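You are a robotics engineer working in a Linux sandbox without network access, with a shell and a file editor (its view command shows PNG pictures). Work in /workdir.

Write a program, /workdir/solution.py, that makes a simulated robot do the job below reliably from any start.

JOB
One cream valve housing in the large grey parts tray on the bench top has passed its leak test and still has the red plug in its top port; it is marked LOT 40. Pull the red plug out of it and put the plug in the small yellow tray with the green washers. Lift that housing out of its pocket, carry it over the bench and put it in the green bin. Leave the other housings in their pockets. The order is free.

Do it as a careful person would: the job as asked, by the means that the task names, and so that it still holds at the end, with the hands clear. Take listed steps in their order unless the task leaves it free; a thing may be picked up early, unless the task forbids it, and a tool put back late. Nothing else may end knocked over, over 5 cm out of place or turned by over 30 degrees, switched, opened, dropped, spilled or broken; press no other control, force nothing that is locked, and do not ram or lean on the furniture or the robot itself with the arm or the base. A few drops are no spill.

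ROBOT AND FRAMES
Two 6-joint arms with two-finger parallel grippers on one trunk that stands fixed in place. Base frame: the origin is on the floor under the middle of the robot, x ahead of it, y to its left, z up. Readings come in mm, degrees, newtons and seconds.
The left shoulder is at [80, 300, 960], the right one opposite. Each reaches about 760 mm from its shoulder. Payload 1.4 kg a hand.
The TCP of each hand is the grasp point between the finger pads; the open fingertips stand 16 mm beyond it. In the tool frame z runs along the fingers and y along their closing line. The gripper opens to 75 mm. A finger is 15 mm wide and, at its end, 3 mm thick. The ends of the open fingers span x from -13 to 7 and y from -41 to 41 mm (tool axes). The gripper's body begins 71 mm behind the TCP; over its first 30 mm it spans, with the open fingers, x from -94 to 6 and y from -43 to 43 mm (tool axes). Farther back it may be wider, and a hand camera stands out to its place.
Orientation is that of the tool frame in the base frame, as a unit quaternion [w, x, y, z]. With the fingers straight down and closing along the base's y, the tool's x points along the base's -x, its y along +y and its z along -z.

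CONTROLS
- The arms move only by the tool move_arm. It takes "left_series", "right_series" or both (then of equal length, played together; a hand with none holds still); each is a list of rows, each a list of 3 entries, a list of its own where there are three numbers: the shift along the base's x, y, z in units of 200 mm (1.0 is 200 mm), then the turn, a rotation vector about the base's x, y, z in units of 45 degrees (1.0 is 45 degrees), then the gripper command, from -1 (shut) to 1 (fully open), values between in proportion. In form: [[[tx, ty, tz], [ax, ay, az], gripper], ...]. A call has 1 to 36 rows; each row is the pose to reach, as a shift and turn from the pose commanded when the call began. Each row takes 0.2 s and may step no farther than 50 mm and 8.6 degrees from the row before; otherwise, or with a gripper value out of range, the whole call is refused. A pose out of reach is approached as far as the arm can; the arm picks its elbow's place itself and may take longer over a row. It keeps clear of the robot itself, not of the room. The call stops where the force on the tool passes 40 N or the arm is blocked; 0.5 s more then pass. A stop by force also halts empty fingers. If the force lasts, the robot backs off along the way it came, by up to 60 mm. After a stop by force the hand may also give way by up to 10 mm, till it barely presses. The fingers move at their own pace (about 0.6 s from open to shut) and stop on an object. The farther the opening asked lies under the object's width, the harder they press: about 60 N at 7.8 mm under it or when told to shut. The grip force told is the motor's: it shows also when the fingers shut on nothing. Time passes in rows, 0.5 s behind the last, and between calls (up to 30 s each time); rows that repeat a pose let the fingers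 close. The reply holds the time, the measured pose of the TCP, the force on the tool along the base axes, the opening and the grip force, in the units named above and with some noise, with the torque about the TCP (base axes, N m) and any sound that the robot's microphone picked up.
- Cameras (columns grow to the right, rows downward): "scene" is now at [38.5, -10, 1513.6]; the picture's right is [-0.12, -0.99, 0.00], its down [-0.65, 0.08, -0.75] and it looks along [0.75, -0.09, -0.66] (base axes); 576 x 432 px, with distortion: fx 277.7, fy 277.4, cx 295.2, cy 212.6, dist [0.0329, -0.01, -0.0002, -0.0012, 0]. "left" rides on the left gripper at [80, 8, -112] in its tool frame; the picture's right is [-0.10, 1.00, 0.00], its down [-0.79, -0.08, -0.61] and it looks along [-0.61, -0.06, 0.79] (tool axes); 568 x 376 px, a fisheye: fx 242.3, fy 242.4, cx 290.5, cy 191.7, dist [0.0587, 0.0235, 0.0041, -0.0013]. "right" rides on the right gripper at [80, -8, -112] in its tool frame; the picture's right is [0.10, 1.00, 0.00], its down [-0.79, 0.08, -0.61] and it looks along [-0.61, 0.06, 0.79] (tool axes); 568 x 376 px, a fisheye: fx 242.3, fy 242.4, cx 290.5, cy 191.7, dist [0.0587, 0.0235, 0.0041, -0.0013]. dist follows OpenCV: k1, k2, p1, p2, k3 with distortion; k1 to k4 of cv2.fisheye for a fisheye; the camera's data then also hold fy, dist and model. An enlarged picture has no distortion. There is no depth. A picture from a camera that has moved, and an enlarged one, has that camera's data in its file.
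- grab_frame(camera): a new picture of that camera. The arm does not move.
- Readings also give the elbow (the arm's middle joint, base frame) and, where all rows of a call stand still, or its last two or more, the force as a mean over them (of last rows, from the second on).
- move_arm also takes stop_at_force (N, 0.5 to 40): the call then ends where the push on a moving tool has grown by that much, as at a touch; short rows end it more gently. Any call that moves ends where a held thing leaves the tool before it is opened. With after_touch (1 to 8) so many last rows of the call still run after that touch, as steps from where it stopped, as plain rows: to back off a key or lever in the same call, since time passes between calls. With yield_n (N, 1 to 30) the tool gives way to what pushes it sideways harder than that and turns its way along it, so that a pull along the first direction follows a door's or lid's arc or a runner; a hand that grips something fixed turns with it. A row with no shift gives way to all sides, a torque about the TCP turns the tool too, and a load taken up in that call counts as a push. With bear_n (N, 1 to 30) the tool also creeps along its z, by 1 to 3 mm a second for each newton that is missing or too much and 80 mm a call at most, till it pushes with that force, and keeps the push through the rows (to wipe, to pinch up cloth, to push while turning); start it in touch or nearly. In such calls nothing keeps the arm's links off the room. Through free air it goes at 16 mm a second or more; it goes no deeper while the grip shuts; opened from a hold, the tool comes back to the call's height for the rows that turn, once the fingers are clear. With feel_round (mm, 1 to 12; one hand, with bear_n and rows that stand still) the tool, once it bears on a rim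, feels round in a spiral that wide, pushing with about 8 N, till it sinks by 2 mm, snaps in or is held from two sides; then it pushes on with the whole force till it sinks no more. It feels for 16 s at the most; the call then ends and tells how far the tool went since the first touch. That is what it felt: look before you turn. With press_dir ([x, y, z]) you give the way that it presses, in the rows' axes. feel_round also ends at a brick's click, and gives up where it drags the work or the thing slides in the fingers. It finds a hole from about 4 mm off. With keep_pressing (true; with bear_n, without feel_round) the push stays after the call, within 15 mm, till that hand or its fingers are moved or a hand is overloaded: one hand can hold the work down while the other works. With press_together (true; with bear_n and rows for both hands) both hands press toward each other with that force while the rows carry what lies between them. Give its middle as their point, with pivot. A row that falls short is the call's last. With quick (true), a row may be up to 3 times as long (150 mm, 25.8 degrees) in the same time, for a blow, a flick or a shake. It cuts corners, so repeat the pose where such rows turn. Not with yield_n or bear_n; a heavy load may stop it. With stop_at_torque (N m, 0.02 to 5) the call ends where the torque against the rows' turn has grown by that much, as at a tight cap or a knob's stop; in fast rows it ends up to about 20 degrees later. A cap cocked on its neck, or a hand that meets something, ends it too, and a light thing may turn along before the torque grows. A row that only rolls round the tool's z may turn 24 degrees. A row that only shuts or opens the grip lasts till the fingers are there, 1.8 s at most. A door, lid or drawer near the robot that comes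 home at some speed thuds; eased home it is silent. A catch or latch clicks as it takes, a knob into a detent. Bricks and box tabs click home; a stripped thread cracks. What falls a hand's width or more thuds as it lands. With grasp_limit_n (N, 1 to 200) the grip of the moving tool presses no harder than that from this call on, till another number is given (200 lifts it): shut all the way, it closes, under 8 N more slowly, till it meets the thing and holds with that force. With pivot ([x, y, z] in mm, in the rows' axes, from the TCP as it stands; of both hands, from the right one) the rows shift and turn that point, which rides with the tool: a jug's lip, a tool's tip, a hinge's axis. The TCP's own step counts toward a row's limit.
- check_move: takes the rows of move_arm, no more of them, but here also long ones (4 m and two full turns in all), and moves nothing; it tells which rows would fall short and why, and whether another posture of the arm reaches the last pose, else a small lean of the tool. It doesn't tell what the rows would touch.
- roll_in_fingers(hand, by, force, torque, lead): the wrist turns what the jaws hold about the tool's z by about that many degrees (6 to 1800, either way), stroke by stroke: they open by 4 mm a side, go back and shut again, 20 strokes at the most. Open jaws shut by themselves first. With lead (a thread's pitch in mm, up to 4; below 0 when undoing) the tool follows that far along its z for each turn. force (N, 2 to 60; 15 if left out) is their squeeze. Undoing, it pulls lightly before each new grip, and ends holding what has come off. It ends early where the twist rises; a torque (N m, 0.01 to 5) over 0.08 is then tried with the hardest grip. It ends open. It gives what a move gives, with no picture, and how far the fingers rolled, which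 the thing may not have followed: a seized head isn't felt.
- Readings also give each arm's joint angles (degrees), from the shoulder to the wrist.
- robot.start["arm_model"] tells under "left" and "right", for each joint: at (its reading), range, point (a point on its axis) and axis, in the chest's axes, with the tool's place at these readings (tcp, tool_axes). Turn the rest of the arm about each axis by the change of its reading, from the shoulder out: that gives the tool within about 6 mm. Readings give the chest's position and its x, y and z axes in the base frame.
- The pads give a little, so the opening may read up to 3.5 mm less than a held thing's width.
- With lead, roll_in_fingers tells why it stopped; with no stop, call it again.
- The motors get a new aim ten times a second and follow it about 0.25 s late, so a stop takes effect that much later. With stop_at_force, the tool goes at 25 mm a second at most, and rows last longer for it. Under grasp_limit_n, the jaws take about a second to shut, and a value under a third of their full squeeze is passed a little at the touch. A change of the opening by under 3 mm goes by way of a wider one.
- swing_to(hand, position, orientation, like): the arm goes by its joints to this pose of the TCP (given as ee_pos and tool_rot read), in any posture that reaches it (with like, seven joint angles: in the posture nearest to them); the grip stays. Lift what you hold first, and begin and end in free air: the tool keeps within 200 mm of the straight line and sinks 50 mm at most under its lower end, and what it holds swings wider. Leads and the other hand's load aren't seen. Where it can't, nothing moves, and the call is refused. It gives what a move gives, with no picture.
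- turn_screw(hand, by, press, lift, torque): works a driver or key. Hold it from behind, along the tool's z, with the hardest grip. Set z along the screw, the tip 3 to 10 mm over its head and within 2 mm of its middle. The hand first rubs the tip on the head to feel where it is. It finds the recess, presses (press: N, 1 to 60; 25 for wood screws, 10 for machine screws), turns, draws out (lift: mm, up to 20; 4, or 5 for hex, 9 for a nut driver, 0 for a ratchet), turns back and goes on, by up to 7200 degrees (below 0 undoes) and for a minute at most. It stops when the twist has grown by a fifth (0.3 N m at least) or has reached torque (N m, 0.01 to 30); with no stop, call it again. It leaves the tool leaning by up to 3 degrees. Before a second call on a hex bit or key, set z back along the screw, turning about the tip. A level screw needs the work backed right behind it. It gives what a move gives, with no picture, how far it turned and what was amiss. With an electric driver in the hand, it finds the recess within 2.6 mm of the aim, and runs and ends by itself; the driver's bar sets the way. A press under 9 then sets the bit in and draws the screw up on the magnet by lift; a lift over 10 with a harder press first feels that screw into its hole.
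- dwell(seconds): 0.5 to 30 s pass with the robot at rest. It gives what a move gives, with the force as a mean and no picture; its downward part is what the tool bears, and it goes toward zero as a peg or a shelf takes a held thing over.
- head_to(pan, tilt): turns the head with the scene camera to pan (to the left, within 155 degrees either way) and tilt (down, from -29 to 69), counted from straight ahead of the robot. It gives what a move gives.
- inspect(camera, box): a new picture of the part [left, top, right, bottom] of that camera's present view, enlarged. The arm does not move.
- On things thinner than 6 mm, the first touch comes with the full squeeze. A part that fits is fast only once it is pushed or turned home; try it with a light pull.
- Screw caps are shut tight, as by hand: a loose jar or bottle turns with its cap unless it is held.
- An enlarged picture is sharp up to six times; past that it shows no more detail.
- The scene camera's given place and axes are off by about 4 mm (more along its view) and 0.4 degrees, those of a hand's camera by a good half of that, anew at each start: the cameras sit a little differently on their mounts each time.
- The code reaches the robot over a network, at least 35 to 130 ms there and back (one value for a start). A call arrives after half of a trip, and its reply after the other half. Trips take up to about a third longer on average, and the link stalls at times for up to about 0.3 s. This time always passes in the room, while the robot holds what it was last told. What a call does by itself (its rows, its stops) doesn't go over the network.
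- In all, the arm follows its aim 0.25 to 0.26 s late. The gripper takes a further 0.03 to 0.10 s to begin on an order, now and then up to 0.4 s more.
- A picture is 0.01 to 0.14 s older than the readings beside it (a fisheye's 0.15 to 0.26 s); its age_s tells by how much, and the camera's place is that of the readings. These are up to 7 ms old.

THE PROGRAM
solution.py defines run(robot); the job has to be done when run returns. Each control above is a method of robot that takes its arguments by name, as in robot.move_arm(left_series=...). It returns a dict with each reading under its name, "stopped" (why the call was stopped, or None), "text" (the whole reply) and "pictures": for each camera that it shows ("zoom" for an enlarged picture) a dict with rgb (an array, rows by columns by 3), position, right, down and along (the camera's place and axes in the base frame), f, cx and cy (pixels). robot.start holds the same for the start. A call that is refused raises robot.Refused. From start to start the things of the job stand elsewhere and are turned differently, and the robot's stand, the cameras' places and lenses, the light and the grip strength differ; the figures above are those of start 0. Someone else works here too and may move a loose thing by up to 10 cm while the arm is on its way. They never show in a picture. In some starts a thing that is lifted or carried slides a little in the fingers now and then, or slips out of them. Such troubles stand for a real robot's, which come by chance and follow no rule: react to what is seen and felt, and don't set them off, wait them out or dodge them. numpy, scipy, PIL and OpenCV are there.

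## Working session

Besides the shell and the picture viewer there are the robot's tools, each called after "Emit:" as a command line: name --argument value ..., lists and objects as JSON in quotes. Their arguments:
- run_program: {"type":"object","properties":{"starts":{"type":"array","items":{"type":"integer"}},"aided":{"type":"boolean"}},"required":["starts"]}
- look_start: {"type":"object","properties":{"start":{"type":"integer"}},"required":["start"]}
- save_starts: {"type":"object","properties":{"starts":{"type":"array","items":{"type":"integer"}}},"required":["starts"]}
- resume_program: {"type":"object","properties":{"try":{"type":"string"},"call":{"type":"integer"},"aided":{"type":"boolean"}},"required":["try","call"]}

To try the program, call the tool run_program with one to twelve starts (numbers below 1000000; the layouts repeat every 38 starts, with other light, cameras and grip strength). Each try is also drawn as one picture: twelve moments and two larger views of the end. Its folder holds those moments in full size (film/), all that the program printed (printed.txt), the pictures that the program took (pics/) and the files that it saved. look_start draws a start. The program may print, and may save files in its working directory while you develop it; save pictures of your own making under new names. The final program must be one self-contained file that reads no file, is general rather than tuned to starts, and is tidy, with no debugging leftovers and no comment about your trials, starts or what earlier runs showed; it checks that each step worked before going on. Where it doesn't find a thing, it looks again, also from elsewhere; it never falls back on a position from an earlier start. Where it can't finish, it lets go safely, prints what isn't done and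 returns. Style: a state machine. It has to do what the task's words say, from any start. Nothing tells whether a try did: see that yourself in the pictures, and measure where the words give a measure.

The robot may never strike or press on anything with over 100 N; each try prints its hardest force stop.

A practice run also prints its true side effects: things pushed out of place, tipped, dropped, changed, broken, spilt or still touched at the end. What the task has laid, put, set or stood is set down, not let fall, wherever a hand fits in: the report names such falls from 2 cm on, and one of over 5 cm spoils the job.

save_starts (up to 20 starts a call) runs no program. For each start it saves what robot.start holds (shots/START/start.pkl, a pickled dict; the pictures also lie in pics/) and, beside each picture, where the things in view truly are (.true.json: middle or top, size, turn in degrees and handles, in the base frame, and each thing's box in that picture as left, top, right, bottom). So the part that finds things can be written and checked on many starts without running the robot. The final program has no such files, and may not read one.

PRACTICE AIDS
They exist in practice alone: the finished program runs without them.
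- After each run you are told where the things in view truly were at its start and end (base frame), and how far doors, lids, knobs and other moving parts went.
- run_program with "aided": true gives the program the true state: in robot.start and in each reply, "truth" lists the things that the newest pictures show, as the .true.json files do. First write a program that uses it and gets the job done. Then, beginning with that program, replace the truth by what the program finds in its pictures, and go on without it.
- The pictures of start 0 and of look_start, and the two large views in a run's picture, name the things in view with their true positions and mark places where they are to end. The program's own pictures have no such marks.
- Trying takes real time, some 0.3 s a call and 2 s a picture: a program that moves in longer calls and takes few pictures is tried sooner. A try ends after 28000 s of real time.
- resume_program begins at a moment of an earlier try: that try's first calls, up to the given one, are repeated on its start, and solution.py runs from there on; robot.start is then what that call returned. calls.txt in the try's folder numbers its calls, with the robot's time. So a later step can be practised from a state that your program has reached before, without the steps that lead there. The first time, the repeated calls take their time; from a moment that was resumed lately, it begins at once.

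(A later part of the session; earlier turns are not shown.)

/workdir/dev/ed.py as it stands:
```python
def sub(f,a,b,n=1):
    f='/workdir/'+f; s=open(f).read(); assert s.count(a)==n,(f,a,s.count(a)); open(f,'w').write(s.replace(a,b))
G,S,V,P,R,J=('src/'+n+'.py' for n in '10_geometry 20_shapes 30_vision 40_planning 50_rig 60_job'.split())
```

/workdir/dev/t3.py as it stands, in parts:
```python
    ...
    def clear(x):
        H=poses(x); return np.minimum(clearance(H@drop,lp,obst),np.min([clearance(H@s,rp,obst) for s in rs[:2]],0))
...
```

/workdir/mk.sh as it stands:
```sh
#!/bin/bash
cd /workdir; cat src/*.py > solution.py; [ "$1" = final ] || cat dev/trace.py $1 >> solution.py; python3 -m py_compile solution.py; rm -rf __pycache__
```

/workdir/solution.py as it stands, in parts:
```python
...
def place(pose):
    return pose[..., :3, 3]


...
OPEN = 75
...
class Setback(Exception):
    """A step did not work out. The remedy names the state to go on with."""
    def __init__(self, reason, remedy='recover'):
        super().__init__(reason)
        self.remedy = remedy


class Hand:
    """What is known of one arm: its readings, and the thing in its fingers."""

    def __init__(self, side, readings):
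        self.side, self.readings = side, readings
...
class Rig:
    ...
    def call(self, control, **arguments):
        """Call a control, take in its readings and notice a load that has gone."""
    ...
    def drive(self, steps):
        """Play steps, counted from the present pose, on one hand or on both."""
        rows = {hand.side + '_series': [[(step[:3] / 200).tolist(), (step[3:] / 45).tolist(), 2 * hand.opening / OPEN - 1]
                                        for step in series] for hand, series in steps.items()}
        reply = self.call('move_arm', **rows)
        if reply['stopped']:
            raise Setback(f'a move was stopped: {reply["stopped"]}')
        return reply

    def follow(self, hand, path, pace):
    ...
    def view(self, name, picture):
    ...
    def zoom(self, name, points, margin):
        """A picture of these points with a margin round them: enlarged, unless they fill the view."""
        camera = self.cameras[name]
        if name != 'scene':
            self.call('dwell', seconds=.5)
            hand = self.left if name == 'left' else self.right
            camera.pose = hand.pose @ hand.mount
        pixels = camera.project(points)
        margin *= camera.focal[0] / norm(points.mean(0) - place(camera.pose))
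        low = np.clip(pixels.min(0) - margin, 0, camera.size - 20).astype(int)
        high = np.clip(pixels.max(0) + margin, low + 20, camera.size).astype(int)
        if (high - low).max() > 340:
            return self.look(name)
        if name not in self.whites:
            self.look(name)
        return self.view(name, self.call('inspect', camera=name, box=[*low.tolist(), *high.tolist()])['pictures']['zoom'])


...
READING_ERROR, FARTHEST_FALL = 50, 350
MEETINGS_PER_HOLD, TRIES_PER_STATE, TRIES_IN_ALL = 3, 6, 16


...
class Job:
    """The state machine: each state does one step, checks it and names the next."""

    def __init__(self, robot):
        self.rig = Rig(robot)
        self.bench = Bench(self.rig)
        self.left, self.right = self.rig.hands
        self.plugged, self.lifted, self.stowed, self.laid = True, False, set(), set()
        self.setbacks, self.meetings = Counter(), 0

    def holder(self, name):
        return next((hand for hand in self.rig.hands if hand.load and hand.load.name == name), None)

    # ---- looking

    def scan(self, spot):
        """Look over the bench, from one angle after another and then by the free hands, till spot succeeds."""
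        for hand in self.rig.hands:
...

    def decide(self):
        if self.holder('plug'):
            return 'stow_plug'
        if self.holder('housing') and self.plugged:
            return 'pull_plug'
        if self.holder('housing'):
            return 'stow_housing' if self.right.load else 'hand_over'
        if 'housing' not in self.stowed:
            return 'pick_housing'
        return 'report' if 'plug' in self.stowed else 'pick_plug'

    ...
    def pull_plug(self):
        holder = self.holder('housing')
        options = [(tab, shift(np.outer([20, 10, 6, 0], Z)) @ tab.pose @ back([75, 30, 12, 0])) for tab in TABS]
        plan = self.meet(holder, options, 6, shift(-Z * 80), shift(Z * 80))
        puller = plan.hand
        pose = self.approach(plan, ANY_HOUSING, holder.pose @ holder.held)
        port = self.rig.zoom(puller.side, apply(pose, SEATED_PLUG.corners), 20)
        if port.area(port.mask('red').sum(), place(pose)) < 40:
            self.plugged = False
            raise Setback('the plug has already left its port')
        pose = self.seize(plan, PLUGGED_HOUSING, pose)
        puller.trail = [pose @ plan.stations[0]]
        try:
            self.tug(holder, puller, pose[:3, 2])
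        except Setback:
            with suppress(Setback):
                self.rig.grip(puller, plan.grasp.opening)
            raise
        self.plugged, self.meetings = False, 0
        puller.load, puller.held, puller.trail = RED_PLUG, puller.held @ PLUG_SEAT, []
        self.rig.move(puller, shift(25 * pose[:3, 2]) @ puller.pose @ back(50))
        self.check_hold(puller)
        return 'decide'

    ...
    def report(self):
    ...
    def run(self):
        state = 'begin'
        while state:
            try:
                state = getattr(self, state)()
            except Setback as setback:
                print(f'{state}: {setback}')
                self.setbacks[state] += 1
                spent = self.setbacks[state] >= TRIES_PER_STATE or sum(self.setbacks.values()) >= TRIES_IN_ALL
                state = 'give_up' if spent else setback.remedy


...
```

```bash
cd /workdir; python3 - <<'E'
exec(open('/workdir/dev/ed.py').read())
sub(R, '''        self.remedy = remedy

''', '''        self.remedy = remedy


# A picture or a plan that leaves the arithmetic nothing to work on counts as a setback, too.
TROUBLES = (Setback, ValueError, cv2.error)

''')
sub(J, '''    """The state machine: each state does one step, checks it and names the next."""
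''', '''    """The state machine: each state does one step, checks it and names the next.

    begin -> survey -> decide, which goes by what is held and what is in its place:
        pick_housing, pull_plug, hand_over, pick_plug -> decide
        stow_plug, stow_housing -> survey, which looks whether the thing is in its container
        report, once both things are
    A setback leads by recover or put_down back to survey, and too many by give_up to report.
    """
''')
sub(J, '''                with suppress(Setback):
                    step(hand)
''', '''                with suppress(*TROUBLES):
                    step(hand)
''')
sub(J, '''            except Setback as setback:
                print(f'{state}: {setback}')
''', '''            except TROUBLES as trouble:
                print(f'{state}: {trouble}')
''')
sub(J, '''else setback.remedy''', '''else getattr(trouble, 'remedy', 'recover')''')
for name, doc in dict(
    begin='Raise both hands above the bench.',
    pick_housing='Lift the housing out of its pocket, or from where it has fallen.',
    pick_plug='Take up a plug that lies loose.',
    pull_plug='Pinch the tab of the plug in the held housing with the free hand, and pull.',
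    hand_over='Pass the housing to the other hand.',
    recover='Back out of any tight place.',
    give_up='Set down what is held, and take the hands clear.').items():
    sub(J, f'    def {name}(self):\n', f'    def {name}(self):\n        """{doc}"""\n')
E
./mk.sh final; awk 'length>120{print FILENAME": "FNR": "length}' solution.py; python3 -m pyflakes solution.py 2>&1 | head; python3 - <<'E'
import ast,re,collections
src=open('/workdir/solution.py').read()
t=ast.parse(src)
names=set()
for n in ast.walk(t):
    if isinstance(n,(ast.FunctionDef,ast.ClassDef)): names.add(n.name)
    if isinstance(n,ast.Name) and isinstance(n.ctx,ast.Store): names.add(n.id)
    if isinstance(n,ast.Attribute) and isinstance(n.ctx,ast.Store): names.add(n.attr)
    if isinstance(n,ast.arg): names.add(n.arg)
for n in sorted(names):
    c=len(re.findall(r'\b'+re.escape(n)+r'\b',src))
    if c<2: print('unused?',n)
E
wc solution.py; grep -n "#" solution.py | cut -c1-150
```

```text
solution.py: 831: 122
solution.py: 967: 122
python3.13: No module named pyflakes
 1500  8548 73770 solution.py
23:# ------------------------------------------------------------------ poses
109:# ------------------------------------------------------------------ shapes
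201:# The housing's frame lies in its middle, with the tube toward -x and the plug toward +z.
219:# The plug's frame lies in its middle, with the tab toward +z and flat across x.
225:# The containers' frames lie on the bench under their middles; the bin's low front is toward -y.
265:# ------------------------------------------------------------------ vision
506:# ------------------------------------------------------------------ planning
621:# Where a thing that lies anyhow can be held: across the site's y, up to slide away along its x.
739:# ------------------------------------------------------------------ the robot
754:# A picture or a plan that leaves the arithmetic nothing to work on counts as a setback, too.
766:        self.load, self.held, self.ajar = None, None, OPEN  # the thing, its pose in the tool, the opening that frees it
767:        self.trail = []  # the poses that lead back out of a tight place, nearest last
970:# ------------------------------------------------------------------ the job
972:# A container is seen at a height and with a least area, and what belongs in it by its colour and area.
973:# The load goes in from entry above the floor, within leeway of the middle, with these headings and this
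974:# much tilt, and may feel for the floor this far below where it is expected.
1116:    # ---- looking
1183:    # ---- moving
1349:    # ---- the states
```

```bash
cd /workdir; sed -n '831p;967p' solution.py; python3 - <<'E'
exec(open('/workdir/dev/ed.py').read())
sub(R, '''        rows = {hand.side + '_series': [[(step[:3] / 200).tolist(), (step[3:] / 45).tolist(), 2 * hand.opening / OPEN - 1]
                                        for step in series] for hand, series in steps.items()}
        reply = self.call('move_arm', **rows)
''', '''        def row(hand, step):
            return [(step[:3] / 200).tolist(), (step[3:] / 45).tolist(), 2 * hand.opening / OPEN - 1]

        rows = {hand.side + '_series': [row(hand, step) for step in series] for hand, series in steps.items()}
        reply = self.call('move_arm', **rows)
''')
sub(R, '''        return self.view(name, self.call('inspect', camera=name, box=[*low.tolist(), *high.tolist()])['pictures']['zoom'])
''', '''        reply = self.call('inspect', camera=name, box=[*low.tolist(), *high.tolist()])
        return self.view(name, reply['pictures']['zoom'])
''')
sub(R, '''            raise Setback(f'a move was stopped: {reply["stopped"]}')
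        return reply
''', '''            raise Setback(f'a move was stopped: {reply["stopped"]}')
''')
sub(J, '''MEETINGS_PER_HOLD, TRIES_PER_STATE, TRIES_IN_ALL = 3, 6, 16
''', '''MEETINGS_PER_HOLD, TRIES_PER_STATE, TRIES_IN_ALL, MOST_DECISIONS = 3, 6, 16, 40
''')
sub(J, '''        self.setbacks, self.meetings = Counter(), 0
''', '''        self.setbacks, self.meetings, self.decisions = Counter(), 0, 0
''')
sub(J, '''    def decide(self):
''', '''    def decide(self):
        self.decisions += 1
        if self.decisions > MOST_DECISIONS:
            return 'give_up'
''')
E
grep -n "drive(" src/*.py dev/*.py | head -20; ./mk.sh
```

```text
        rows = {hand.side + '_series': [[(step[:3] / 200).tolist(), (step[3:] / 45).tolist(), 2 * hand.opening / OPEN - 1]
        return self.view(name, self.call('inspect', camera=name, box=[*low.tolist(), *high.tolist()])['pictures']['zoom'])
src/50_rig.py:93:    def drive(self, steps):
src/50_rig.py:112:            self.drive({hand: step_between(rows[first], rows[first + 1:first + 23])})
src/50_rig.py:189:        self.drive({hand: np.zeros((2, 6))})
src/60_job.py:464:            self.rig.drive({hand: np.outer([.5, 1], step) for hand, step in steps.items()})
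src/60_job.py:469:        self.rig.drive({hand: np.outer(np.linspace(0, -1, 16), strain) for hand, strain in strains.items()})
```

Emit:
run_program --starts '[1026,1027,1028,1029,1030,1031,1032,1033,1034,1035,1036,1037]'

```text
start 1026: the program ran to its end; ended at 164 s after 164 calls; force stops 0; side effects: none; picture: runs/030_start1026/film.png
truly, at the start (base frame, mm): valve housing middle [526.0, 163.0, 960.0], turned 0.0 degrees; red port plug middle [521.0, 163.0, 993.0], turned 0.0 degrees; yellow small parts tray middle [555.0, -14.0, 912.0], turned -42.0 degrees; green parts bin middle [535.0, -275.0, 962.0], turned 8.0 degrees; valve housing middle [526.0, 373.0, 960.0], turned 0.0 degrees; parts tray middle [575.0, 320.0, 911.0], turned 90.0 degrees; valve housing middle [526.0, 478.0, 960.0], turned 0.0 degrees; top spares drawer middle [567.0, -363.0, 762.0], slid to 0.0 (shut 0.0, open 400.0); fibre sealing washer middle [561.0, -51.0, 905.0], turned -42.0 degrees; top tool drawer middle [567.0, 82.0, 762.0], slid to 0.0 (shut 0.0, open 400.0); fibre sealing washer middle [520.0, -7.0, 908.0], turned -42.0 degrees; fibre sealing washer middle [547.0, 22.0, 905.0], turned -42.0 degrees; fibre sealing washer middle [547.0, -17.0, 905.0], turned -42.0 degrees; second spares drawer middle [561.0, -363.0, 589.0], slid to 0.0 (shut 0.0, open 400.0); fibre sealing washer middle [589.0, -22.0, 908.0], turned -42.0 degrees; rubber stamp middle [700.0, -385.0, 939.0], turned -90.0 degrees
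truly, at the end (base frame, mm): valve housing middle [550.0, -278.0, 955.0], turned -96.0 degrees; red port plug middle [553.0, -13.0, 920.0], turned -107.0 degrees; yellow small parts tray middle [555.0, -14.0, 912.0], turned -42.0 degrees; green parts bin middle [535.0, -275.0, 962.0], turned 8.0 degrees; valve housing middle [526.0, 478.0, 960.0], turned 0.0 degrees; valve housing middle [526.0, 373.0, 960.0], turned 0.0 degrees; parts tray middle [575.0, 320.0, 911.0], turned 90.0 degrees
truly, parts that move: top spares drawer slides from 0 (shut) to 400 (open) mm: 0 at the start, 0 to 0 on the way, 0 at the end; top tool drawer slides from 0 (shut) to 400 (open) mm: 0 at the start, 0 to 0 on the way, 0 at the end; second spares drawer slides from 0 (shut) to 400 (open) mm: 0 at the start, 0 to 0 on the way, 0 at the end; parts scale tare button slides from 0 (shut) to 2 (open) mm: -0 at the start, -0 to -0 on the way, -0 at the end; second tool drawer slides from 0 (shut) to 400 (open) mm: 0 at the start, 0 to 0 on the way, 0 at the end
Done: plug in the tray, housing in the bin

start 1027: the program ran to its end; ended at 158 s after 149 calls; force stops 0; side effects: none; picture: runs/030_start1027/film.png
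truly, at the start (base frame, mm): valve housing middle [526.0, 263.0, 960.0], turned 0.0 degrees; red port plug middle [521.0, 263.0, 993.0], turned 0.0 degrees; yellow small parts tray middle [527.0, 40.0, 912.0], turned 2.0 degrees; green parts bin middle [524.0, -227.0, 962.0], turned -91.0 degrees; valve housing middle [526.0, 473.0, 960.0], turned 0.0 degrees; top spares drawer middle [567.0, -263.0, 762.0], slid to 0.0 (shut 0.0, open 400.0); parts tray middle [575.0, 420.0, 911.0], turned 90.0 degrees; fibre sealing washer middle [496.0, 60.0, 905.0], turned 2.0 degrees; top tool drawer middle [567.0, 182.0, 762.0], slid to 0.0 (shut 0.0, open 400.0); fibre sealing washer middle [497.0, 21.0, 908.0], turned 2.0 degrees; fibre sealing washer middle [523.0, 32.0, 905.0], turned 2.0 degrees; fibre sealing washer middle [556.0, 58.0, 908.0], turned 2.0 degrees; valve housing middle [526.0, 578.0, 960.0], turned 0.0 degrees; fibre sealing washer middle [557.0, 18.0, 905.0], turned 2.0 degrees; second spares drawer middle [561.0, -263.0, 589.0], slid to 0.0 (shut 0.0, open 400.0); second tool drawer middle [561.0, 182.0, 589.0], slid to 0.0 (shut 0.0, open 400.0)
truly, at the end (base frame, mm): valve housing middle [546.0, -222.0, 955.0], turned -179.0 degrees; red port plug middle [518.0, 40.0, 920.0], turned -69.0 degrees; yellow small parts tray middle [527.0, 40.0, 912.0], turned 2.0 degrees; green parts bin middle [524.0, -227.0, 962.0], turned -91.0 degrees; valve housing middle [525.0, 473.0, 960.0], turned 0.0 degrees; valve housing middle [525.0, 578.0, 960.0], turned 0.0 degrees; parts tray middle [574.0, 420.0, 911.0], turned 90.0 degrees
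truly, parts that move: top spares drawer slides from 0 (shut) to 400 (open) mm: 0 at the start, 0 to 0 on the way, 0 at the end; top tool drawer slides from 0 (shut) to 400 (open) mm: 0 at the start, 0 to 0 on the way, 0 at the end; second spares drawer slides from 0 (shut) to 400 (open) mm: 0 at the start, 0 to 0 on the way, 0 at the end; second tool drawer slides from 0 (shut) to 400 (open) mm: 0 at the start, 0 to 0 on the way, 0 at the end; parts scale tare button slides from 0 (shut) to 2 (open) mm: -0 at the start, -0 to -0 on the way, -0 at the end
Done: plug in the tray, housing in the bin

start 1028: the program ran to its end; ended at 153 s after 156 calls; force stops 0; side effects: none; picture: runs/030_start1028/film.png
truly, at the start (base frame, mm): valve housing middle [476.0, 113.0, 960.0], turned 0.0 degrees; red port plug middle [471.0, 113.0, 993.0], turned 0.0 degrees; yellow small parts tray middle [557.0, -93.0, 912.0], turned 92.0 degrees; green parts bin middle [448.0, -339.0, 962.0], turned -140.0 degrees; valve housing middle [476.0, 323.0, 960.0], turned 0.0 degrees; valve housing middle [476.0, 428.0, 960.0], turned 0.0 degrees; parts tray middle [525.0, 270.0, 911.0], turned 90.0 degrees; top spares drawer middle [517.0, -413.0, 762.0], slid to 0.0 (shut 0.0, open 400.0); rubber stamp middle [650.0, -435.0, 939.0], turned -90.0 degrees; top tool drawer middle [517.0, 32.0, 762.0], slid to 0.0 (shut 0.0, open 400.0); fibre sealing washer middle [539.0, -64.0, 908.0], turned 92.0 degrees
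truly, at the end (base frame, mm): valve housing middle [453.0, -348.0, 955.0], turned 127.0 degrees; red port plug middle [561.0, -93.0, 920.0], turned -6.0 degrees; yellow small parts tray middle [557.0, -93.0, 912.0], turned 92.0 degrees; green parts bin middle [448.0, -339.0, 962.0], turned -140.0 degrees; valve housing middle [475.0, 428.0, 960.0], turned 0.0 degrees; valve housing middle [475.0, 323.0, 960.0], turned 0.0 degrees; parts tray middle [524.0, 270.0, 911.0], turned 90.0 degrees; rubber stamp middle [650.0, -435.0, 939.0], turned -90.0 degrees
truly, parts that move: top spares drawer slides from 0 (shut) to 400 (open) mm: 0 at the start, 0 to 0 on the way, 0 at the end; top tool drawer slides from 0 (shut) to 400 (open) mm: 0 at the start, 0 to 0 on the way, 0 at the end; second tool drawer slides from 0 (shut) to 400 (open) mm: 0 at the start, 0 to 0 on the way, 0 at the end; parts scale tare button slides from 0 (shut) to 2 (open) mm: -0 at the start, -0 to -0 on the way, -0 at the end
Done: plug in the tray, housing in the bin

start 1029: the program ran to its end; ended at 175 s after 164 calls; force stops 0; side effects: none; picture: runs/030_start1029/film.png
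truly, at the start (base frame, mm): valve housing middle [476.0, 163.0, 960.0], turned 0.0 degrees; red port plug middle [471.0, 163.0, 993.0], turned 0.0 degrees; yellow small parts tray middle [479.0, 5.0, 912.0], turned -11.0 degrees; green parts bin middle [482.0, -191.0, 962.0], turned -92.0 degrees; valve housing middle [476.0, 373.0, 960.0], turned 0.0 degrees; parts tray middle [525.0, 320.0, 911.0], turned 90.0 degrees; top spares drawer middle [517.0, -363.0, 762.0], slid to 0.0 (shut 0.0, open 400.0); valve housing middle [476.0, 478.0, 960.0], turned 0.0 degrees; fibre sealing washer middle [454.0, 31.0, 905.0], turned -11.0 degrees; top tool drawer middle [517.0, 82.0, 762.0], slid to 0.0 (shut 0.0, open 400.0); fibre sealing washer middle [445.0, -7.0, 908.0], turned -11.0 degrees; fibre sealing washer middle [474.0, -2.0, 905.0], turned -11.0 degrees; fibre sealing washer middle [512.0, 16.0, 908.0], turned -11.0 degrees; rubber stamp middle [650.0, -385.0, 939.0], turned -90.0 degrees; second spares drawer middle [511.0, -363.0, 589.0], slid to 0.0 (shut 0.0, open 400.0); fibre sealing washer middle [503.0, -23.0, 905.0], turned -11.0 degrees
truly, at the end (base frame, mm): valve housing middle [493.0, -189.0, 956.0], turned 176.0 degrees; red port plug middle [473.0, 2.0, 920.0], turned -66.0 degrees; yellow small parts tray middle [479.0, 5.0, 912.0], turned -11.0 degrees; green parts bin middle [482.0, -191.0, 962.0], turned -92.0 degrees; valve housing middle [476.0, 478.0, 960.0], turned 0.0 degrees; valve housing middle [475.0, 373.0, 960.0], turned 0.0 degrees; parts tray middle [525.0, 320.0, 911.0], turned 90.0 degrees; rubber stamp middle [650.0, -385.0, 939.0], turned -90.0 degrees; ink pad middle [695.0, -520.0, 908.0], turned -90.0 degrees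; top spares drawer middle [517.0, -363.0, 762.0], slid to 0.0 (shut 0.0, open 400.0)
truly, parts that move: top spares drawer slides from 0 (shut) to 400 (open) mm: 0 at the start, 0 to 0 on the way, 0 at the end; top tool drawer slides from 0 (shut) to 400 (open) mm: 0 at the start, 0 to 0 on the way, 0 at the end; second spares drawer slides from 0 (shut) to 400 (open) mm: 0 at the start, 0 to 0 on the way, 0 at the end; second tool drawer slides from 0 (shut) to 400 (open) mm: 0 at the start, 0 to 0 on the way, 0 at the end
Done: plug in the tray, housing in the bin

start 1030: the program ran to its end; ended at 197 s after 191 calls; force stops 0; side effects: none; picture: runs/030_start1030/film.png
truly, at the start (base frame, mm): valve housing middle [526.0, 213.0, 960.0], turned 0.0 degrees; red port plug middle [521.0, 213.0, 993.0], turned 0.0 degrees; yellow small parts tray middle [609.0, 27.0, 912.0], turned -107.0 degrees; green parts bin middle [561.0, -194.0, 962.0], turned 88.0 degrees; valve housing middle [526.0, 423.0, 960.0], turned 0.0 degrees; parts tray middle [575.0, 370.0, 911.0], turned 90.0 degrees; top spares drawer middle [567.0, -313.0, 762.0], slid to 0.0 (shut 0.0, open 400.0); valve housing middle [526.0, 528.0, 960.0], turned 0.0 degrees; top tool drawer middle [567.0, 132.0, 762.0], slid to 0.0 (shut 0.0, open 400.0); fibre sealing washer middle [601.0, 62.0, 908.0], turned -107.0 degrees; second spares drawer middle [561.0, -313.0, 589.0], slid to 0.0 (shut 0.0, open 400.0); rubber stamp middle [700.0, -335.0, 939.0], turned -90.0 degrees; fibre sealing washer middle [603.0, 33.0, 905.0], turned -107.0 degrees; fibre sealing washer middle [638.0, 49.0, 905.0], turned -107.0 degrees; second tool drawer middle [561.0, 132.0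, 589.0], slid to 0.0 (shut 0.0, open 400.0); fibre sealing washer middle [616.0, -7.0, 908.0], turned -107.0 degrees
truly, at the end (base frame, mm): valve housing middle [587.0, -186.0, 955.0], turned -176.0 degrees; red port plug middle [610.0, 31.0, 920.0], turned -105.0 degrees; yellow small parts tray middle [609.0, 27.0, 912.0], turned -108.0 degrees; green parts bin middle [561.0, -194.0, 962.0], turned 89.0 degrees; valve housing middle [526.0, 528.0, 960.0], turned 0.0 degrees; valve housing middle [526.0, 423.0, 960.0], turned 0.0 degrees; parts tray middle [575.0, 370.0, 911.0], turned 90.0 degrees
truly, parts that move: top spares drawer slides from 0 (shut) to 400 (open) mm: 0 at the start, 0 to 0 on the way, 0 at the end; top tool drawer slides from 0 (shut) to 400 (open) mm: 0 at the start, 0 to 0 on the way, 0 at the end; second spares drawer slides from 0 (shut) to 400 (open) mm: 0 at the start, 0 to 0 on the way, 0 at the end; second tool drawer slides from 0 (shut) to 400 (open) mm: 0 at the start, 0 to 0 on the way, 0 at the end; parts scale tare button slides from 0 (shut) to 2 (open) mm: -0 at the start, -0 to -0 on the way, -0 at the end
pick_housing: the housing slipped out of the left hand
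recover: a move was stopped: stopped in row 1 (left hand): the held thing left the tool; the commanded pose is now the measured one
Done: plug in the tray, housing in the bin

start 1031: the program ran to its end; ended at 161 s after 153 calls; force stops 0; side effects: none; picture: runs/030_start1031/film.png
truly, at the start (base frame, mm): valve housing middle [576.0, 213.0, 960.0], turned 0.0 degrees; red port plug middle [571.0, 213.0, 993.0], turned 0.0 degrees; yellow small parts tray middle [618.0, -16.0, 912.0], turned -93.0 degrees; green parts bin middle [566.0, -257.0, 962.0], turned -176.0 degrees; valve housing middle [576.0, 423.0, 960.0], turned 0.0 degrees; parts tray middle [625.0, 370.0, 911.0], turned 90.0 degrees; valve housing middle [576.0, 528.0, 960.0], turned 0.0 degrees; top tool drawer middle [617.0, 132.0, 762.0], slid to 0.0 (shut 0.0, open 400.0); top spares drawer middle [617.0, -313.0, 762.0], slid to 0.0 (shut 0.0, open 400.0); fibre sealing washer middle [602.0, 16.0, 908.0], turned -93.0 degrees; fibre sealing washer middle [641.0, 13.0, 905.0], turned -93.0 degrees; fibre sealing washer middle [610.0, -12.0, 905.0], turned -93.0 degrees; second tool drawer middle [611.0, 132.0, 589.0], slid to 0.0 (shut 0.0, open 400.0); fibre sealing washer middle [633.0, -47.0, 908.0], turned -93.0 degrees; second spares drawer middle [611.0, -313.0, 589.0], slid to 0.0 (shut 0.0, open 400.0); rubber stamp middle [750.0, -335.0, 939.0], turned -90.0 degrees
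truly, at the end (base frame, mm): valve housing middle [579.0, -256.0, 955.0], turned -118.0 degrees; red port plug middle [625.0, -18.0, 919.0], turned -114.0 degrees; yellow small parts tray middle [618.0, -15.0, 912.0], turned -93.0 degrees; green parts bin middle [566.0, -257.0, 962.0], turned -177.0 degrees; valve housing middle [576.0, 528.0, 960.0], turned 0.0 degrees; valve housing middle [576.0, 423.0, 960.0], turned 0.0 degrees; parts tray middle [625.0, 370.0, 911.0], turned 90.0 degrees
truly, parts that move: top tool drawer slides from 0 (shut) to 400 (open) mm: 0 at the start, 0 to 0 on the way, 0 at the end; top spares drawer slides from 0 (shut) to 400 (open) mm: 0 at the start, 0 to 0 on the way, 0 at the end; second tool drawer slides from 0 (shut) to 400 (open) mm: 0 at the start, 0 to 0 on the way, 0 at the end; second spares drawer slides from 0 (shut) to 400 (open) mm: 0 at the start, 0 to 0 on the way, 0 at the end; parts scale tare button slides from 0 (shut) to 2 (open) mm: -0 at the start, -0 to -0 on the way, -0 at the end
Done: plug in the tray, housing in the bin

start 1032: the program ran to its end; ended at 180 s after 168 calls; force stops 0; side effects: none; picture: runs/030_start1032/film.png
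truly, at the start (base frame, mm): valve housing middle [576.0, 163.0, 960.0], turned 0.0 degrees; red port plug middle [571.0, 163.0, 993.0], turned 0.0 degrees; yellow small parts tray middle [558.0, -61.0, 912.0], turned -81.0 degrees; green parts bin middle [514.0, -285.0, 962.0], turned 176.0 degrees; valve housing middle [576.0, 373.0, 960.0], turned 0.0 degrees; valve housing middle [576.0, 478.0, 960.0], turned 0.0 degrees; parts tray middle [625.0, 320.0, 911.0], turned 90.0 degrees; fibre sealing washer middle [535.0, -33.0, 908.0], turned -81.0 degrees; fibre sealing washer middle [574.0, -28.0, 905.0], turned -81.0 degrees
truly, at the end (base frame, mm): valve housing middle [517.0, -271.0, 955.0], turned -103.0 degrees; red port plug middle [570.0, -49.0, 919.0], turned -121.0 degrees; yellow small parts tray middle [558.0, -61.0, 912.0], turned -81.0 degrees; green parts bin middle [514.0, -285.0, 962.0], turned 175.0 degrees; valve housing middle [576.0, 478.0, 960.0], turned 0.0 degrees; valve housing middle [576.0, 373.0, 960.0], turned 0.0 degrees; parts tray middle [625.0, 320.0, 911.0], turned 90.0 degrees
truly, parts that move: top tool drawer slides from 0 (shut) to 400 (open) mm: 0 at the start, 0 to 0 on the way, 0 at the end; second tool drawer slides from 0 (shut) to 400 (open) mm: 0 at the start, 0 to 0 on the way, 0 at the end; top spares drawer slides from 0 (shut) to 400 (open) mm: 0 at the start, 0 to 0 on the way, 0 at the end; parts scale tare button slides from 0 (shut) to 2 (open) mm: -0 at the start, -0 to -0 on the way, -0 at the end
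Done: plug in the tray, housing in the bin

start 1033: the program ran to its end; ended at 182 s after 185 calls; force stops 0; side effects: none; picture: runs/030_start1033/film.png
truly, at the start (base frame, mm): valve housing middle [526.0, 263.0, 960.0], turned 0.0 degrees; red port plug middle [521.0, 263.0, 993.0], turned 0.0 degrees; yellow small parts tray middle [481.0, 15.0, 912.0], turned 174.0 degrees; green parts bin middle [512.0, -216.0, 962.0], turned -132.0 degrees; valve housing middle [526.0, 473.0, 960.0], turned 0.0 degrees; top spares drawer middle [567.0, -263.0, 762.0], slid to 0.0 (shut 0.0, open 400.0); parts tray middle [575.0, 420.0, 911.0], turned 90.0 degrees; fibre sealing washer middle [455.0, 41.0, 905.0], turned 174.0 degrees; top tool drawer middle [567.0, 182.0, 762.0], slid to 0.0 (shut 0.0, open 400.0); fibre sealing washer middle [486.0, 23.0, 905.0], turned 174.0 degrees; fibre sealing washer middle [449.0, 1.0, 908.0], turned 174.0 degrees; fibre sealing washer middle [514.0, 29.0, 908.0], turned 174.0 degrees; fibre sealing washer middle [508.0, -9.0, 905.0], turned 174.0 degrees; valve housing middle [526.0, 578.0, 960.0], turned 0.0 degrees; second spares drawer middle [561.0, -263.0, 589.0], slid to 0.0 (shut 0.0, open 400.0); rubber stamp middle [700.0, -285.0, 939.0], turned -90.0 degrees
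truly, at the end (base frame, mm): valve housing middle [509.0, -226.0, 955.0], turned 125.0 degrees; red port plug middle [474.0, 7.0, 919.0], turned -60.0 degrees; yellow small parts tray middle [481.0, 15.0, 912.0], turned 174.0 degrees; green parts bin middle [512.0, -216.0, 962.0], turned -132.0 degrees; valve housing middle [525.0, 473.0, 960.0], turned 0.0 degrees; valve housing middle [526.0, 578.0, 960.0], turned 0.0 degrees; parts tray middle [574.0, 420.0, 911.0], turned 90.0 degrees
truly, parts that move: top spares drawer slides from 0 (shut) to 400 (open) mm: 0 at the start, 0 to 0 on the way, 0 at the end; top tool drawer slides from 0 (shut) to 400 (open) mm: 0 at the start, 0 to 0 on the way, 0 at the end; second spares drawer slides from 0 (shut) to 400 (open) mm: 0 at the start, 0 to 0 on the way, 0 at the end; second tool drawer slides from 0 (shut) to 400 (open) mm: 0 at the start, 0 to 0 on the way, 0 at the end; parts scale tare button slides from 0 (shut) to 2 (open) mm: -0 at the start, -0 to -0 on the way, -0 at the end
Done: plug in the tray, housing in the bin

start 1034: the program ran to its end; ended at 179 s after 166 calls; force stops 0; side effects: none; picture: runs/030_start1034/film.png
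truly, at the start (base frame, mm): valve housing middle [526.0, 213.0, 960.0], turned 0.0 degrees; red port plug middle [521.0, 213.0, 993.0], turned 0.0 degrees; yellow small parts tray middle [485.0, 24.0, 912.0], turned -62.0 degrees; green parts bin middle [553.0, -236.0, 962.0], turned 160.0 degrees; valve housing middle [526.0, 423.0, 960.0], turned 0.0 degrees; parts tray middle [575.0, 370.0, 911.0], turned 90.0 degrees; fibre sealing washer middle [451.0, 45.0, 905.0], turned -62.0 degrees; fibre sealing washer middle [478.0, -12.0, 905.0], turned -62.0 degrees; fibre sealing washer middle [455.0, 43.0, 908.0], turned -62.0 degrees; top spares drawer middle [567.0, -313.0, 762.0], slid to 0.0 (shut 0.0, open 400.0); fibre sealing washer middle [490.0, 60.0, 905.0], turned -62.0 degrees; fibre sealing washer middle [476.0, 24.0, 905.0], turned -62.0 degrees; valve housing middle [526.0, 528.0, 960.0], turned 0.0 degrees; fibre sealing washer middle [514.0, 5.0, 908.0], turned -62.0 degrees; top tool drawer middle [567.0, 132.0, 762.0], slid to 0.0 (shut 0.0, open 400.0); second spares drawer middle [561.0, -313.0, 589.0], slid to 0.0 (shut 0.0, open 400.0)
truly, at the end (base frame, mm): valve housing middle [561.0, -231.0, 956.0], turned -119.0 degrees; red port plug middle [491.0, 33.0, 920.0], turned -122.0 degrees; yellow small parts tray middle [485.0, 24.0, 912.0], turned -62.0 degrees; green parts bin middle [553.0, -236.0, 962.0], turned 160.0 degrees; valve housing middle [525.0, 528.0, 960.0], turned 0.0 degrees; valve housing middle [525.0, 423.0, 960.0], turned 0.0 degrees; parts tray middle [574.0, 370.0, 911.0], turned 90.0 degrees
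truly, parts that move: top spares drawer slides from 0 (shut) to 400 (open) mm: 0 at the start, 0 to 0 on the way, 0 at the end; top tool drawer slides from 0 (shut) to 400 (open) mm: 0 at the start, 0 to 0 on the way, 0 at the end; second spares drawer slides from 0 (shut) to 400 (open) mm: 0 at the start, 0 to 0 on the way, 0 at the end; second tool drawer slides from 0 (shut) to 400 (open) mm: 0 at the start, 0 to 0 on the way, 0 at the end; parts scale tare button slides from 0 (shut) to 2 (open) mm: -0 at the start, -0 to -0 on the way, -0 at the end
Done: plug in the tray, housing in the bin

start 1035: the program ran to its end; ended at 148 s after 153 calls; force stops 0; side effects: none; picture: runs/030_start1035/film.png
truly, at the start (base frame, mm): valve housing middle [476.0, 163.0, 960.0], turned 0.0 degrees; red port plug middle [471.0, 163.0, 993.0], turned 0.0 degrees; yellow small parts tray middle [489.0, -25.0, 912.0], turned -165.0 degrees; green parts bin middle [458.0, -287.0, 962.0], turned -133.0 degrees; valve housing middle [476.0, 373.0, 960.0], turned 0.0 degrees; parts tray middle [525.0, 320.0, 911.0], turned 90.0 degrees; valve housing middle [476.0, 478.0, 960.0], turned 0.0 degrees; fibre sealing washer middle [455.0, -10.0, 905.0], turned -165.0 degrees; fibre sealing washer middle [514.0, 0.0, 908.0], turned -165.0 degrees; fibre sealing washer middle [491.0, -16.0, 905.0], turned -165.0 degrees; top spares drawer middle [517.0, -363.0, 762.0], slid to 0.0 (shut 0.0, open 400.0); fibre sealing washer middle [465.0, -49.0, 908.0], turned -165.0 degrees; fibre sealing washer middle [462.0, -52.0, 905.0], turned -165.0 degrees; top tool drawer middle [517.0, 82.0, 762.0], slid to 0.0 (shut 0.0, open 400.0); fibre sealing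 washer middle [523.0, -37.0, 905.0], turned -165.0 degrees; rubber stamp middle [650.0, -385.0, 939.0], turned -90.0 degrees
truly, at the end (base frame, mm): valve housing middle [467.0, -281.0, 955.0], turned 137.0 degrees; red port plug middle [488.0, -20.0, 920.0], turned -51.0 degrees; yellow small parts tray middle [489.0, -25.0, 912.0], turned -165.0 degrees; green parts bin middle [458.0, -287.0, 962.0], turned -133.0 degrees; valve housing middle [476.0, 478.0, 960.0], turned 0.0 degrees; valve housing middle [475.0, 373.0, 960.0], turned 0.0 degrees; parts tray middle [524.0, 320.0, 911.0], turned 90.0 degrees; rubber stamp middle [650.0, -385.0, 939.0], turned -90.0 degrees
truly, parts that move: top spares drawer slides from 0 (shut) to 400 (open) mm: 0 at the start, 0 to 0 on the way, 0 at the end; top tool drawer slides from 0 (shut) to 400 (open) mm: 0 at the start, 0 to 0 on the way, 0 at the end; second tool drawer slides from 0 (shut) to 400 (open) mm: 0 at the start, 0 to 0 on the way, 0 at the end; parts scale tare button slides from 0 (shut) to 2 (open) mm: -0 at the start, -0 to -0 on the way, -0 at the end
Done: plug in the tray, housing in the bin

start 1036: the program ran to its end; ended at 219 s after 207 calls; force stops 0; side effects: none; picture: runs/030_start1036/film.png
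truly, at the start (base frame, mm): valve housing middle [526.0, 163.0, 960.0], turned 0.0 degrees; red port plug middle [521.0, 163.0, 993.0], turned 0.0 degrees; yellow small parts tray middle [501.0, 3.0, 912.0], turned 80.0 degrees; green parts bin middle [525.0, -269.0, 962.0], turned 41.0 degrees; valve housing middle [526.0, 373.0, 960.0], turned 0.0 degrees; parts tray middle [575.0, 320.0, 911.0], turned 90.0 degrees; valve housing middle [526.0, 478.0, 960.0], turned 0.0 degrees; top spares drawer middle [567.0, -363.0, 762.0], slid to 0.0 (shut 0.0, open 400.0); fibre sealing washer middle [488.0, 39.0, 905.0], turned 80.0 degrees; fibre sealing washer middle [489.0, 35.0, 908.0], turned 80.0 degrees; fibre sealing washer middle [529.0, 28.0, 905.0], turned 80.0 degrees; top tool drawer middle [567.0, 82.0, 762.0], slid to 0.0 (shut 0.0, open 400.0); fibre sealing washer middle [508.0, -2.0, 905.0], turned 80.0 degrees; fibre sealing washer middle [475.0, -23.0, 905.0], turned 80.0 degrees; fibre sealing washer middle [513.0, -31.0, 908.0], turned 80.0 degrees; fibre sealing washer middle [515.0, -34.0, 905.0], turned 80.0 degrees
truly, at the end (base frame, mm): valve housing middle [536.0, -277.0, 955.0], turned 121.0 degrees; red port plug middle [506.0, 22.0, 919.0], turned -122.0 degrees; yellow small parts tray middle [501.0, 3.0, 912.0], turned 80.0 degrees; green parts bin middle [525.0, -269.0, 962.0], turned 41.0 degrees; valve housing middle [526.0, 478.0, 960.0], turned 0.0 degrees; valve housing middle [526.0, 373.0, 960.0], turned 0.0 degrees; parts tray middle [575.0, 320.0, 911.0], turned 90.0 degrees
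truly, parts that move: top spares drawer slides from 0 (shut) to 400 (open) mm: 0 at the start, 0 to 0 on the way, 0 at the end; top tool drawer slides from 0 (shut) to 400 (open) mm: 0 at the start, 0 to 0 on the way, 0 at the end; second spares drawer slides from 0 (shut) to 400 (open) mm: 0 at the start, 0 to 0 on the way, 0 at the end; second tool drawer slides from 0 (shut) to 400 (open) mm: 0 at the start, 0 to 0 on the way, 0 at the end; parts scale tare button slides from 0 (shut) to 2 (open) mm: -0 at the start, -0 to -0 on the way, -0 at the end
hand_over: the right hand missed its hold on the housing
Done: plug in the tray, housing in the bin

start 1037: the program ran to its end; ended at 520 s after 526 calls; force stops 0; side effects: housing plugged on the floor; picture: runs/030_start1037/film.png
truly, at the start (base frame, mm): valve housing middle [526.0, 163.0, 960.0], turned 0.0 degrees; red port plug middle [521.0, 163.0, 993.0], turned 0.0 degrees; yellow small parts tray middle [508.0, -21.0, 912.0], turned -40.0 degrees; green parts bin middle [536.0, -230.0, 962.0], turned 177.0 degrees; valve housing middle [526.0, 373.0, 960.0], turned 0.0 degrees; parts tray middle [575.0, 320.0, 911.0], turned 90.0 degrees; valve housing middle [526.0, 478.0, 960.0], turned 0.0 degrees; top spares drawer middle [567.0, -363.0, 762.0], slid to 0.0 (shut 0.0, open 400.0); fibre sealing washer middle [515.0, -57.0, 905.0], turned -40.0 degrees; fibre sealing washer middle [469.0, -14.0, 905.0], turned -40.0 degrees; fibre sealing washer middle [473.0, -15.0, 908.0], turned -40.0 degrees; fibre sealing washer middle [500.0, -25.0, 905.0], turned -40.0 degrees; fibre sealing washer middle [499.0, 14.0, 905.0], turned -40.0 degrees; fibre sealing washer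 middle [542.0, -27.0, 908.0], turned -40.0 degrees; top tool drawer middle [567.0, 82.0, 762.0], slid to 0.0 (shut 0.0, open 400.0); second spares drawer middle [561.0, -363.0, 589.0], slid to 0.0 (shut 0.0, open 400.0)
truly, at the end (base frame, mm): valve housing middle [580.0, -881.0, 25.0], turned -120.0 degrees; red port plug middle [519.0, -31.0, 918.0], turned -38.0 degrees; yellow small parts tray middle [508.0, -21.0, 912.0], turned -40.0 degrees; green parts bin middle [544.0, -228.0, 962.0], turned 176.0 degrees; valve housing middle [526.0, 478.0, 960.0], turned 0.0 degrees; valve housing middle [526.0, 373.0, 960.0], turned 0.0 degrees; parts tray middle [575.0, 320.0, 911.0], turned 90.0 degrees
truly, parts that move: top spares drawer slides from 0 (shut) to 400 (open) mm: 0 at the start, 0 to 0 on the way, 0 at the end; top tool drawer slides from 0 (shut) to 400 (open) mm: 0 at the start, 0 to 0 on the way, 0 at the end; second spares drawer slides from 0 (shut) to 400 (open) mm: 0 at the start, 0 to 0 on the way, 0 at the end; second tool drawer slides from 0 (shut) to 400 (open) mm: 0 at the start, 0 to 0 on the way, 0 at the end; parts scale tare button slides from 0 (shut) to 2 (open) mm: -0 at the start, -0 to -0 on the way, -0 at the end
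stow_housing: the right hand is held back
stow_housing: the right hand is held back
stow_housing: the right hand is held back
stow_housing: the right hand is held back
survey: the housing slipped out of the right hand
pick_housing: the housing is nowhere to be seen
pick_housing: the housing is nowhere to be seen
pick_housing: the housing is nowhere to be seen
pick_housing: the housing is nowhere to be seen
pick_housing: the housing is nowhere to be seen
pick_housing: the housing is nowhere to be seen
Not done: the housing was not seen in the green bin
```

```bash
cd /workdir; awk '/STATE hand_over/{f=1} f{print} /slipped/{exit}' runs/030_start1037/trace.txt | grep -v "see scene\|stowed?" | cut -c1-200
```

```text
 87   82.9 STATE hand_over
 89   84.8   see left housing OK [513,203,1040][-25,0,30] [0.84, 0.81, 0.84, 0.58] 0.84 d [0, 0, 1, 0, 0, 0]
 89   84.8   held left [-58,0,17][180,68,-178] 37.1
 90   87.2   travel left [439,211,1071][66,33,115] [1, 1, -7, 0, 1, 0]
 90   87.2   meet right 44.9 [59,0,33][0,30,180]
 91   91.8   travel right [478,30,1110][-30,24,-124] [-3, -1, -4, -1, 1, -1]
 93   92.8   see right housing OK [481,178,1046][-56,10,49] [0.83, 0.94, 0.95, 0.78] 0.96 d [-3, 4, -1, 3, 3, -2]
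 97   96.5   see right housing OK [480,175,1049][-57,9,47] [0.81, 0.91, 0.91, 0.69] 0.91 d [-1, -3, 3, -3, 1, 0]
102  100.3   see right housing OK [480,179,1047][-56,10,49] [0.89, 0.86, 0.84, 0.89] 0.91 d [0, 4, -2, 3, -1, 0]
106  103.5   see right housing OK [482,175,1048][-57,9,47] [0.9, 0.75, 0.89, 0.77] 0.91 d [3, -4, 2, -2, 1, 0]
110  108.2   settle right [ 0.5  0.9  0.2 -0.  -0.   0.4] room 52
111  109.9   grip right 0 34.6 [496,110,1059][-32,29,-125]
112  111.2   grip left 75 74.9 [440,212,1064][66,34,116]
114  116.0   travel left [290,490,1130][-165,50,-180] [0, -1, 3, 1, -1, -1]
116  117.0   see right housing OK [512,161,1014][-83,-17,46] [0.96, 0.64, 0.66, 0.5] 0.97 d [32, -11, -21, -24, -10, -25]
116  117.0   held right [58,-3,31][1,66,-180] 26.8
116  117.0 STATE stow_housing
116  117.0   descent 11.7 [1,-5,75][77,-30,15]
117  122.9   travel right [474,-265,1202][-66,31,-124] [4, 2, -4, 0, 1, -1]
119  124.0   see right housing OK [524,-230,1164][-118,-14,46] [0.79, 0.88, 0.95, 0.81] 0.88 d [0, -2, -1, 0, 0, 0]
119  124.0   held right [57,-3,33][1,66,-179] 26.8
121  125.4   see right bin OK [534,-227,898][176,-2,0] [0.9, 0.91, 0.78, 0.91] 0.91 d [-10, 0, 0, 0, 2, -1]
121  125.4   descent 13.0 [0,-6,76][88,-29,27]
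125  130.2   see right bin OK [532,-226,897][177,-2,0] [0.86, 0.84, 0.79, 0.88] 0.88 d [-2, 1, -1, 0, 0, 0]
129  133.8   see right bin OK [533,-226,896][177,-1,0] [0.71, 0.52, 0.51, 0.7] 0.71 d [1, 0, -1, -1, 0, 0]
132  136.8   see right bin OK [538,-225,897][175,-1,0] [0.89, 0.87, 0.89, 0.89] 0.89 d [5, 1, 1, 0, 0, -1]
136  142.2 SETBACK in settle the right hand is held back
136  142.2 STATE recover
139  146.3 STATE survey
140  150.3   travel right [445,-477,1035][-171,66,-180] [-1, 3, 8, -2, 2, -1]
146  150.3 STATE stow_housing
146  150.3   descent 11.8 [2,-7,73][84,-26,18]
147  156.2   travel right [493,-277,1196][-57,26,-118] [0, -5, 1, 1, 1, 1]
149  157.3   see right housing OK [541,-249,1164][-112,-13,52] [0.81, 0.89, 0.81, 0.46] 0.83 d [4, -5, -5, -1, 1, -1]
149  157.3   held right [56,-3,38][1,68,-179] 26.6
151  158.8   see right bin OK [537,-223,897][175,-1,0] [0.86, 0.93, 0.88, 0.86] 0.93 d [-12, 4, 1, 0, 1, -1]
151  158.8   descent 11.8 [-3,-4,76][81,-30,18]
154  162.9   see right bin OK [535,-226,899][175,-2,-1] [0.91, 0.89, 0.88, 0.89] 0.91 d [-2, -3, 2, 1, 1, 0]
158  166.5   see right bin OK [536,-224,897][175,-2,0] [0.77, 0.75, 0.76, 0.78] 0.78 d [1, 2, -2, -1, 0, 0]
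161  169.4   see right bin OK [538,-214,899][175,-3,0] [0.78, 0.78, 0.83, 0.78] 0.83 d [2, 10, 1, 0, 1, 0]
165  174.4    TEXT ['right hand out of reach, approached as far as the arm can: row 3 (row 3: joint 4 at its end (1 is at the shoulder); short by 11.0 mm and 0.0 degrees)']
165  174.4 SETBACK in settle the right hand is held back
165  174.4 STATE recover
168  178.5 STATE survey
169  182.6   travel right [458,-455,1040][158,68,-180] [-3, 4, 1, -3, 4, -1]
175  182.6 STATE stow_housing
175  182.6   descent 11.2 [-2,-6,77][88,-30,30]
176  189.2   travel right [475,-266,1203][-49,12,-113] [2, -7, 2, 3, 3, 1]
178  190.3   see right housing OK [528,-239,1177][-111,-15,65] [0.86, 0.87, 0.91, 0.86] 0.87 d [1, -2, -1, -1, 0, -1]
178  190.3   held right [55,-2,39][1,69,-179] 26.6
180  191.8   see right bin OK [536,-223,897][175,-1,0] [0.91, 0.91, 0.55, 0.91] 0.91 d [-13, 3, 0, 0, 1, -1]
180  191.8   descent 10.7 [0,-12,76][81,-30,23]
184  196.3   see right bin OK [537,-226,898][175,-2,0] [0.9, 0.9, 0.9, 0.91] 0.91 d [1, -3, 1, 0, 0, 0]
188  200.0   see right bin OK [537,-224,897][175,-2,0] [0.9, 0.9, 0.89, 0.9] 0.9 d [1, 2, -1, 0, 0, 0]
191  202.8   see right bin OK [544,-221,897][175,-1,0] [0.89, 0.9, 0.87, 0.89] 0.9 d [7, 3, 0, 0, -1, 0]
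195  208.4 SETBACK in settle the right hand is held back
195  208.4 STATE recover
198  212.5 STATE survey
199  216.2   travel right [428,-475,1040][171,69,-179] [-3, 4, -1, -2, 3, 0]
205  216.2 STATE stow_housing
205  216.2   descent 8.8 [2,-14,76][85,-30,27]
206  222.5   travel right [502,-304,1205][-51,16,-111] [1, -6, 3, 2, 2, 1]
208  223.6   see right housing OK [557,-281,1180][-113,-13,64] [0.82, 0.85, 0.81, 0.56] 0.82 d [1, -5, -1, -1, 0, -1]
208  223.6   held right [52,-2,41][0,70,-180] 26.6
210  225.0   see right bin OK [541,-222,897][-4,1,1] [0.95, 0.95, 0.99, 0.95] 0.99 d [-13, 4, 1, 3, -1, 180]
210  225.0   descent 11.2 [1,11,76][-100,-30,19]
214  230.1   see right bin OK [538,-225,900][-4,2,1] [0.77, 0.79, 0.76, 0.79] 0.81 d [-3, -3, 3, 0, 1, 0]
217  232.9   see right bin OK [541,-222,896][-4,2,0] [0.75, 0.72, 0.76, 0.74] 0.76 d [4, 2, -4, -1, -1, 0]
221  236.6   see right bin OK [543,-228,897][-5,1,0] [0.89, 0.9, 0.88, 0.89] 0.9 d [1, -6, 1, 0, 0, 0]
225  242.3    TEXT ['right hand out of reach, approached as far as the arm can: row 5 (row 5: joint 4 at its end (1 is at the shoulder); short by 12.0 mm and 0.0 degrees)']
225  242.3 SETBACK in settle the right hand is held back
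225  242.3 STATE recover
228  246.5 STATE survey
229  246.5 SETBACK in call the housing slipped out of the right hand
```

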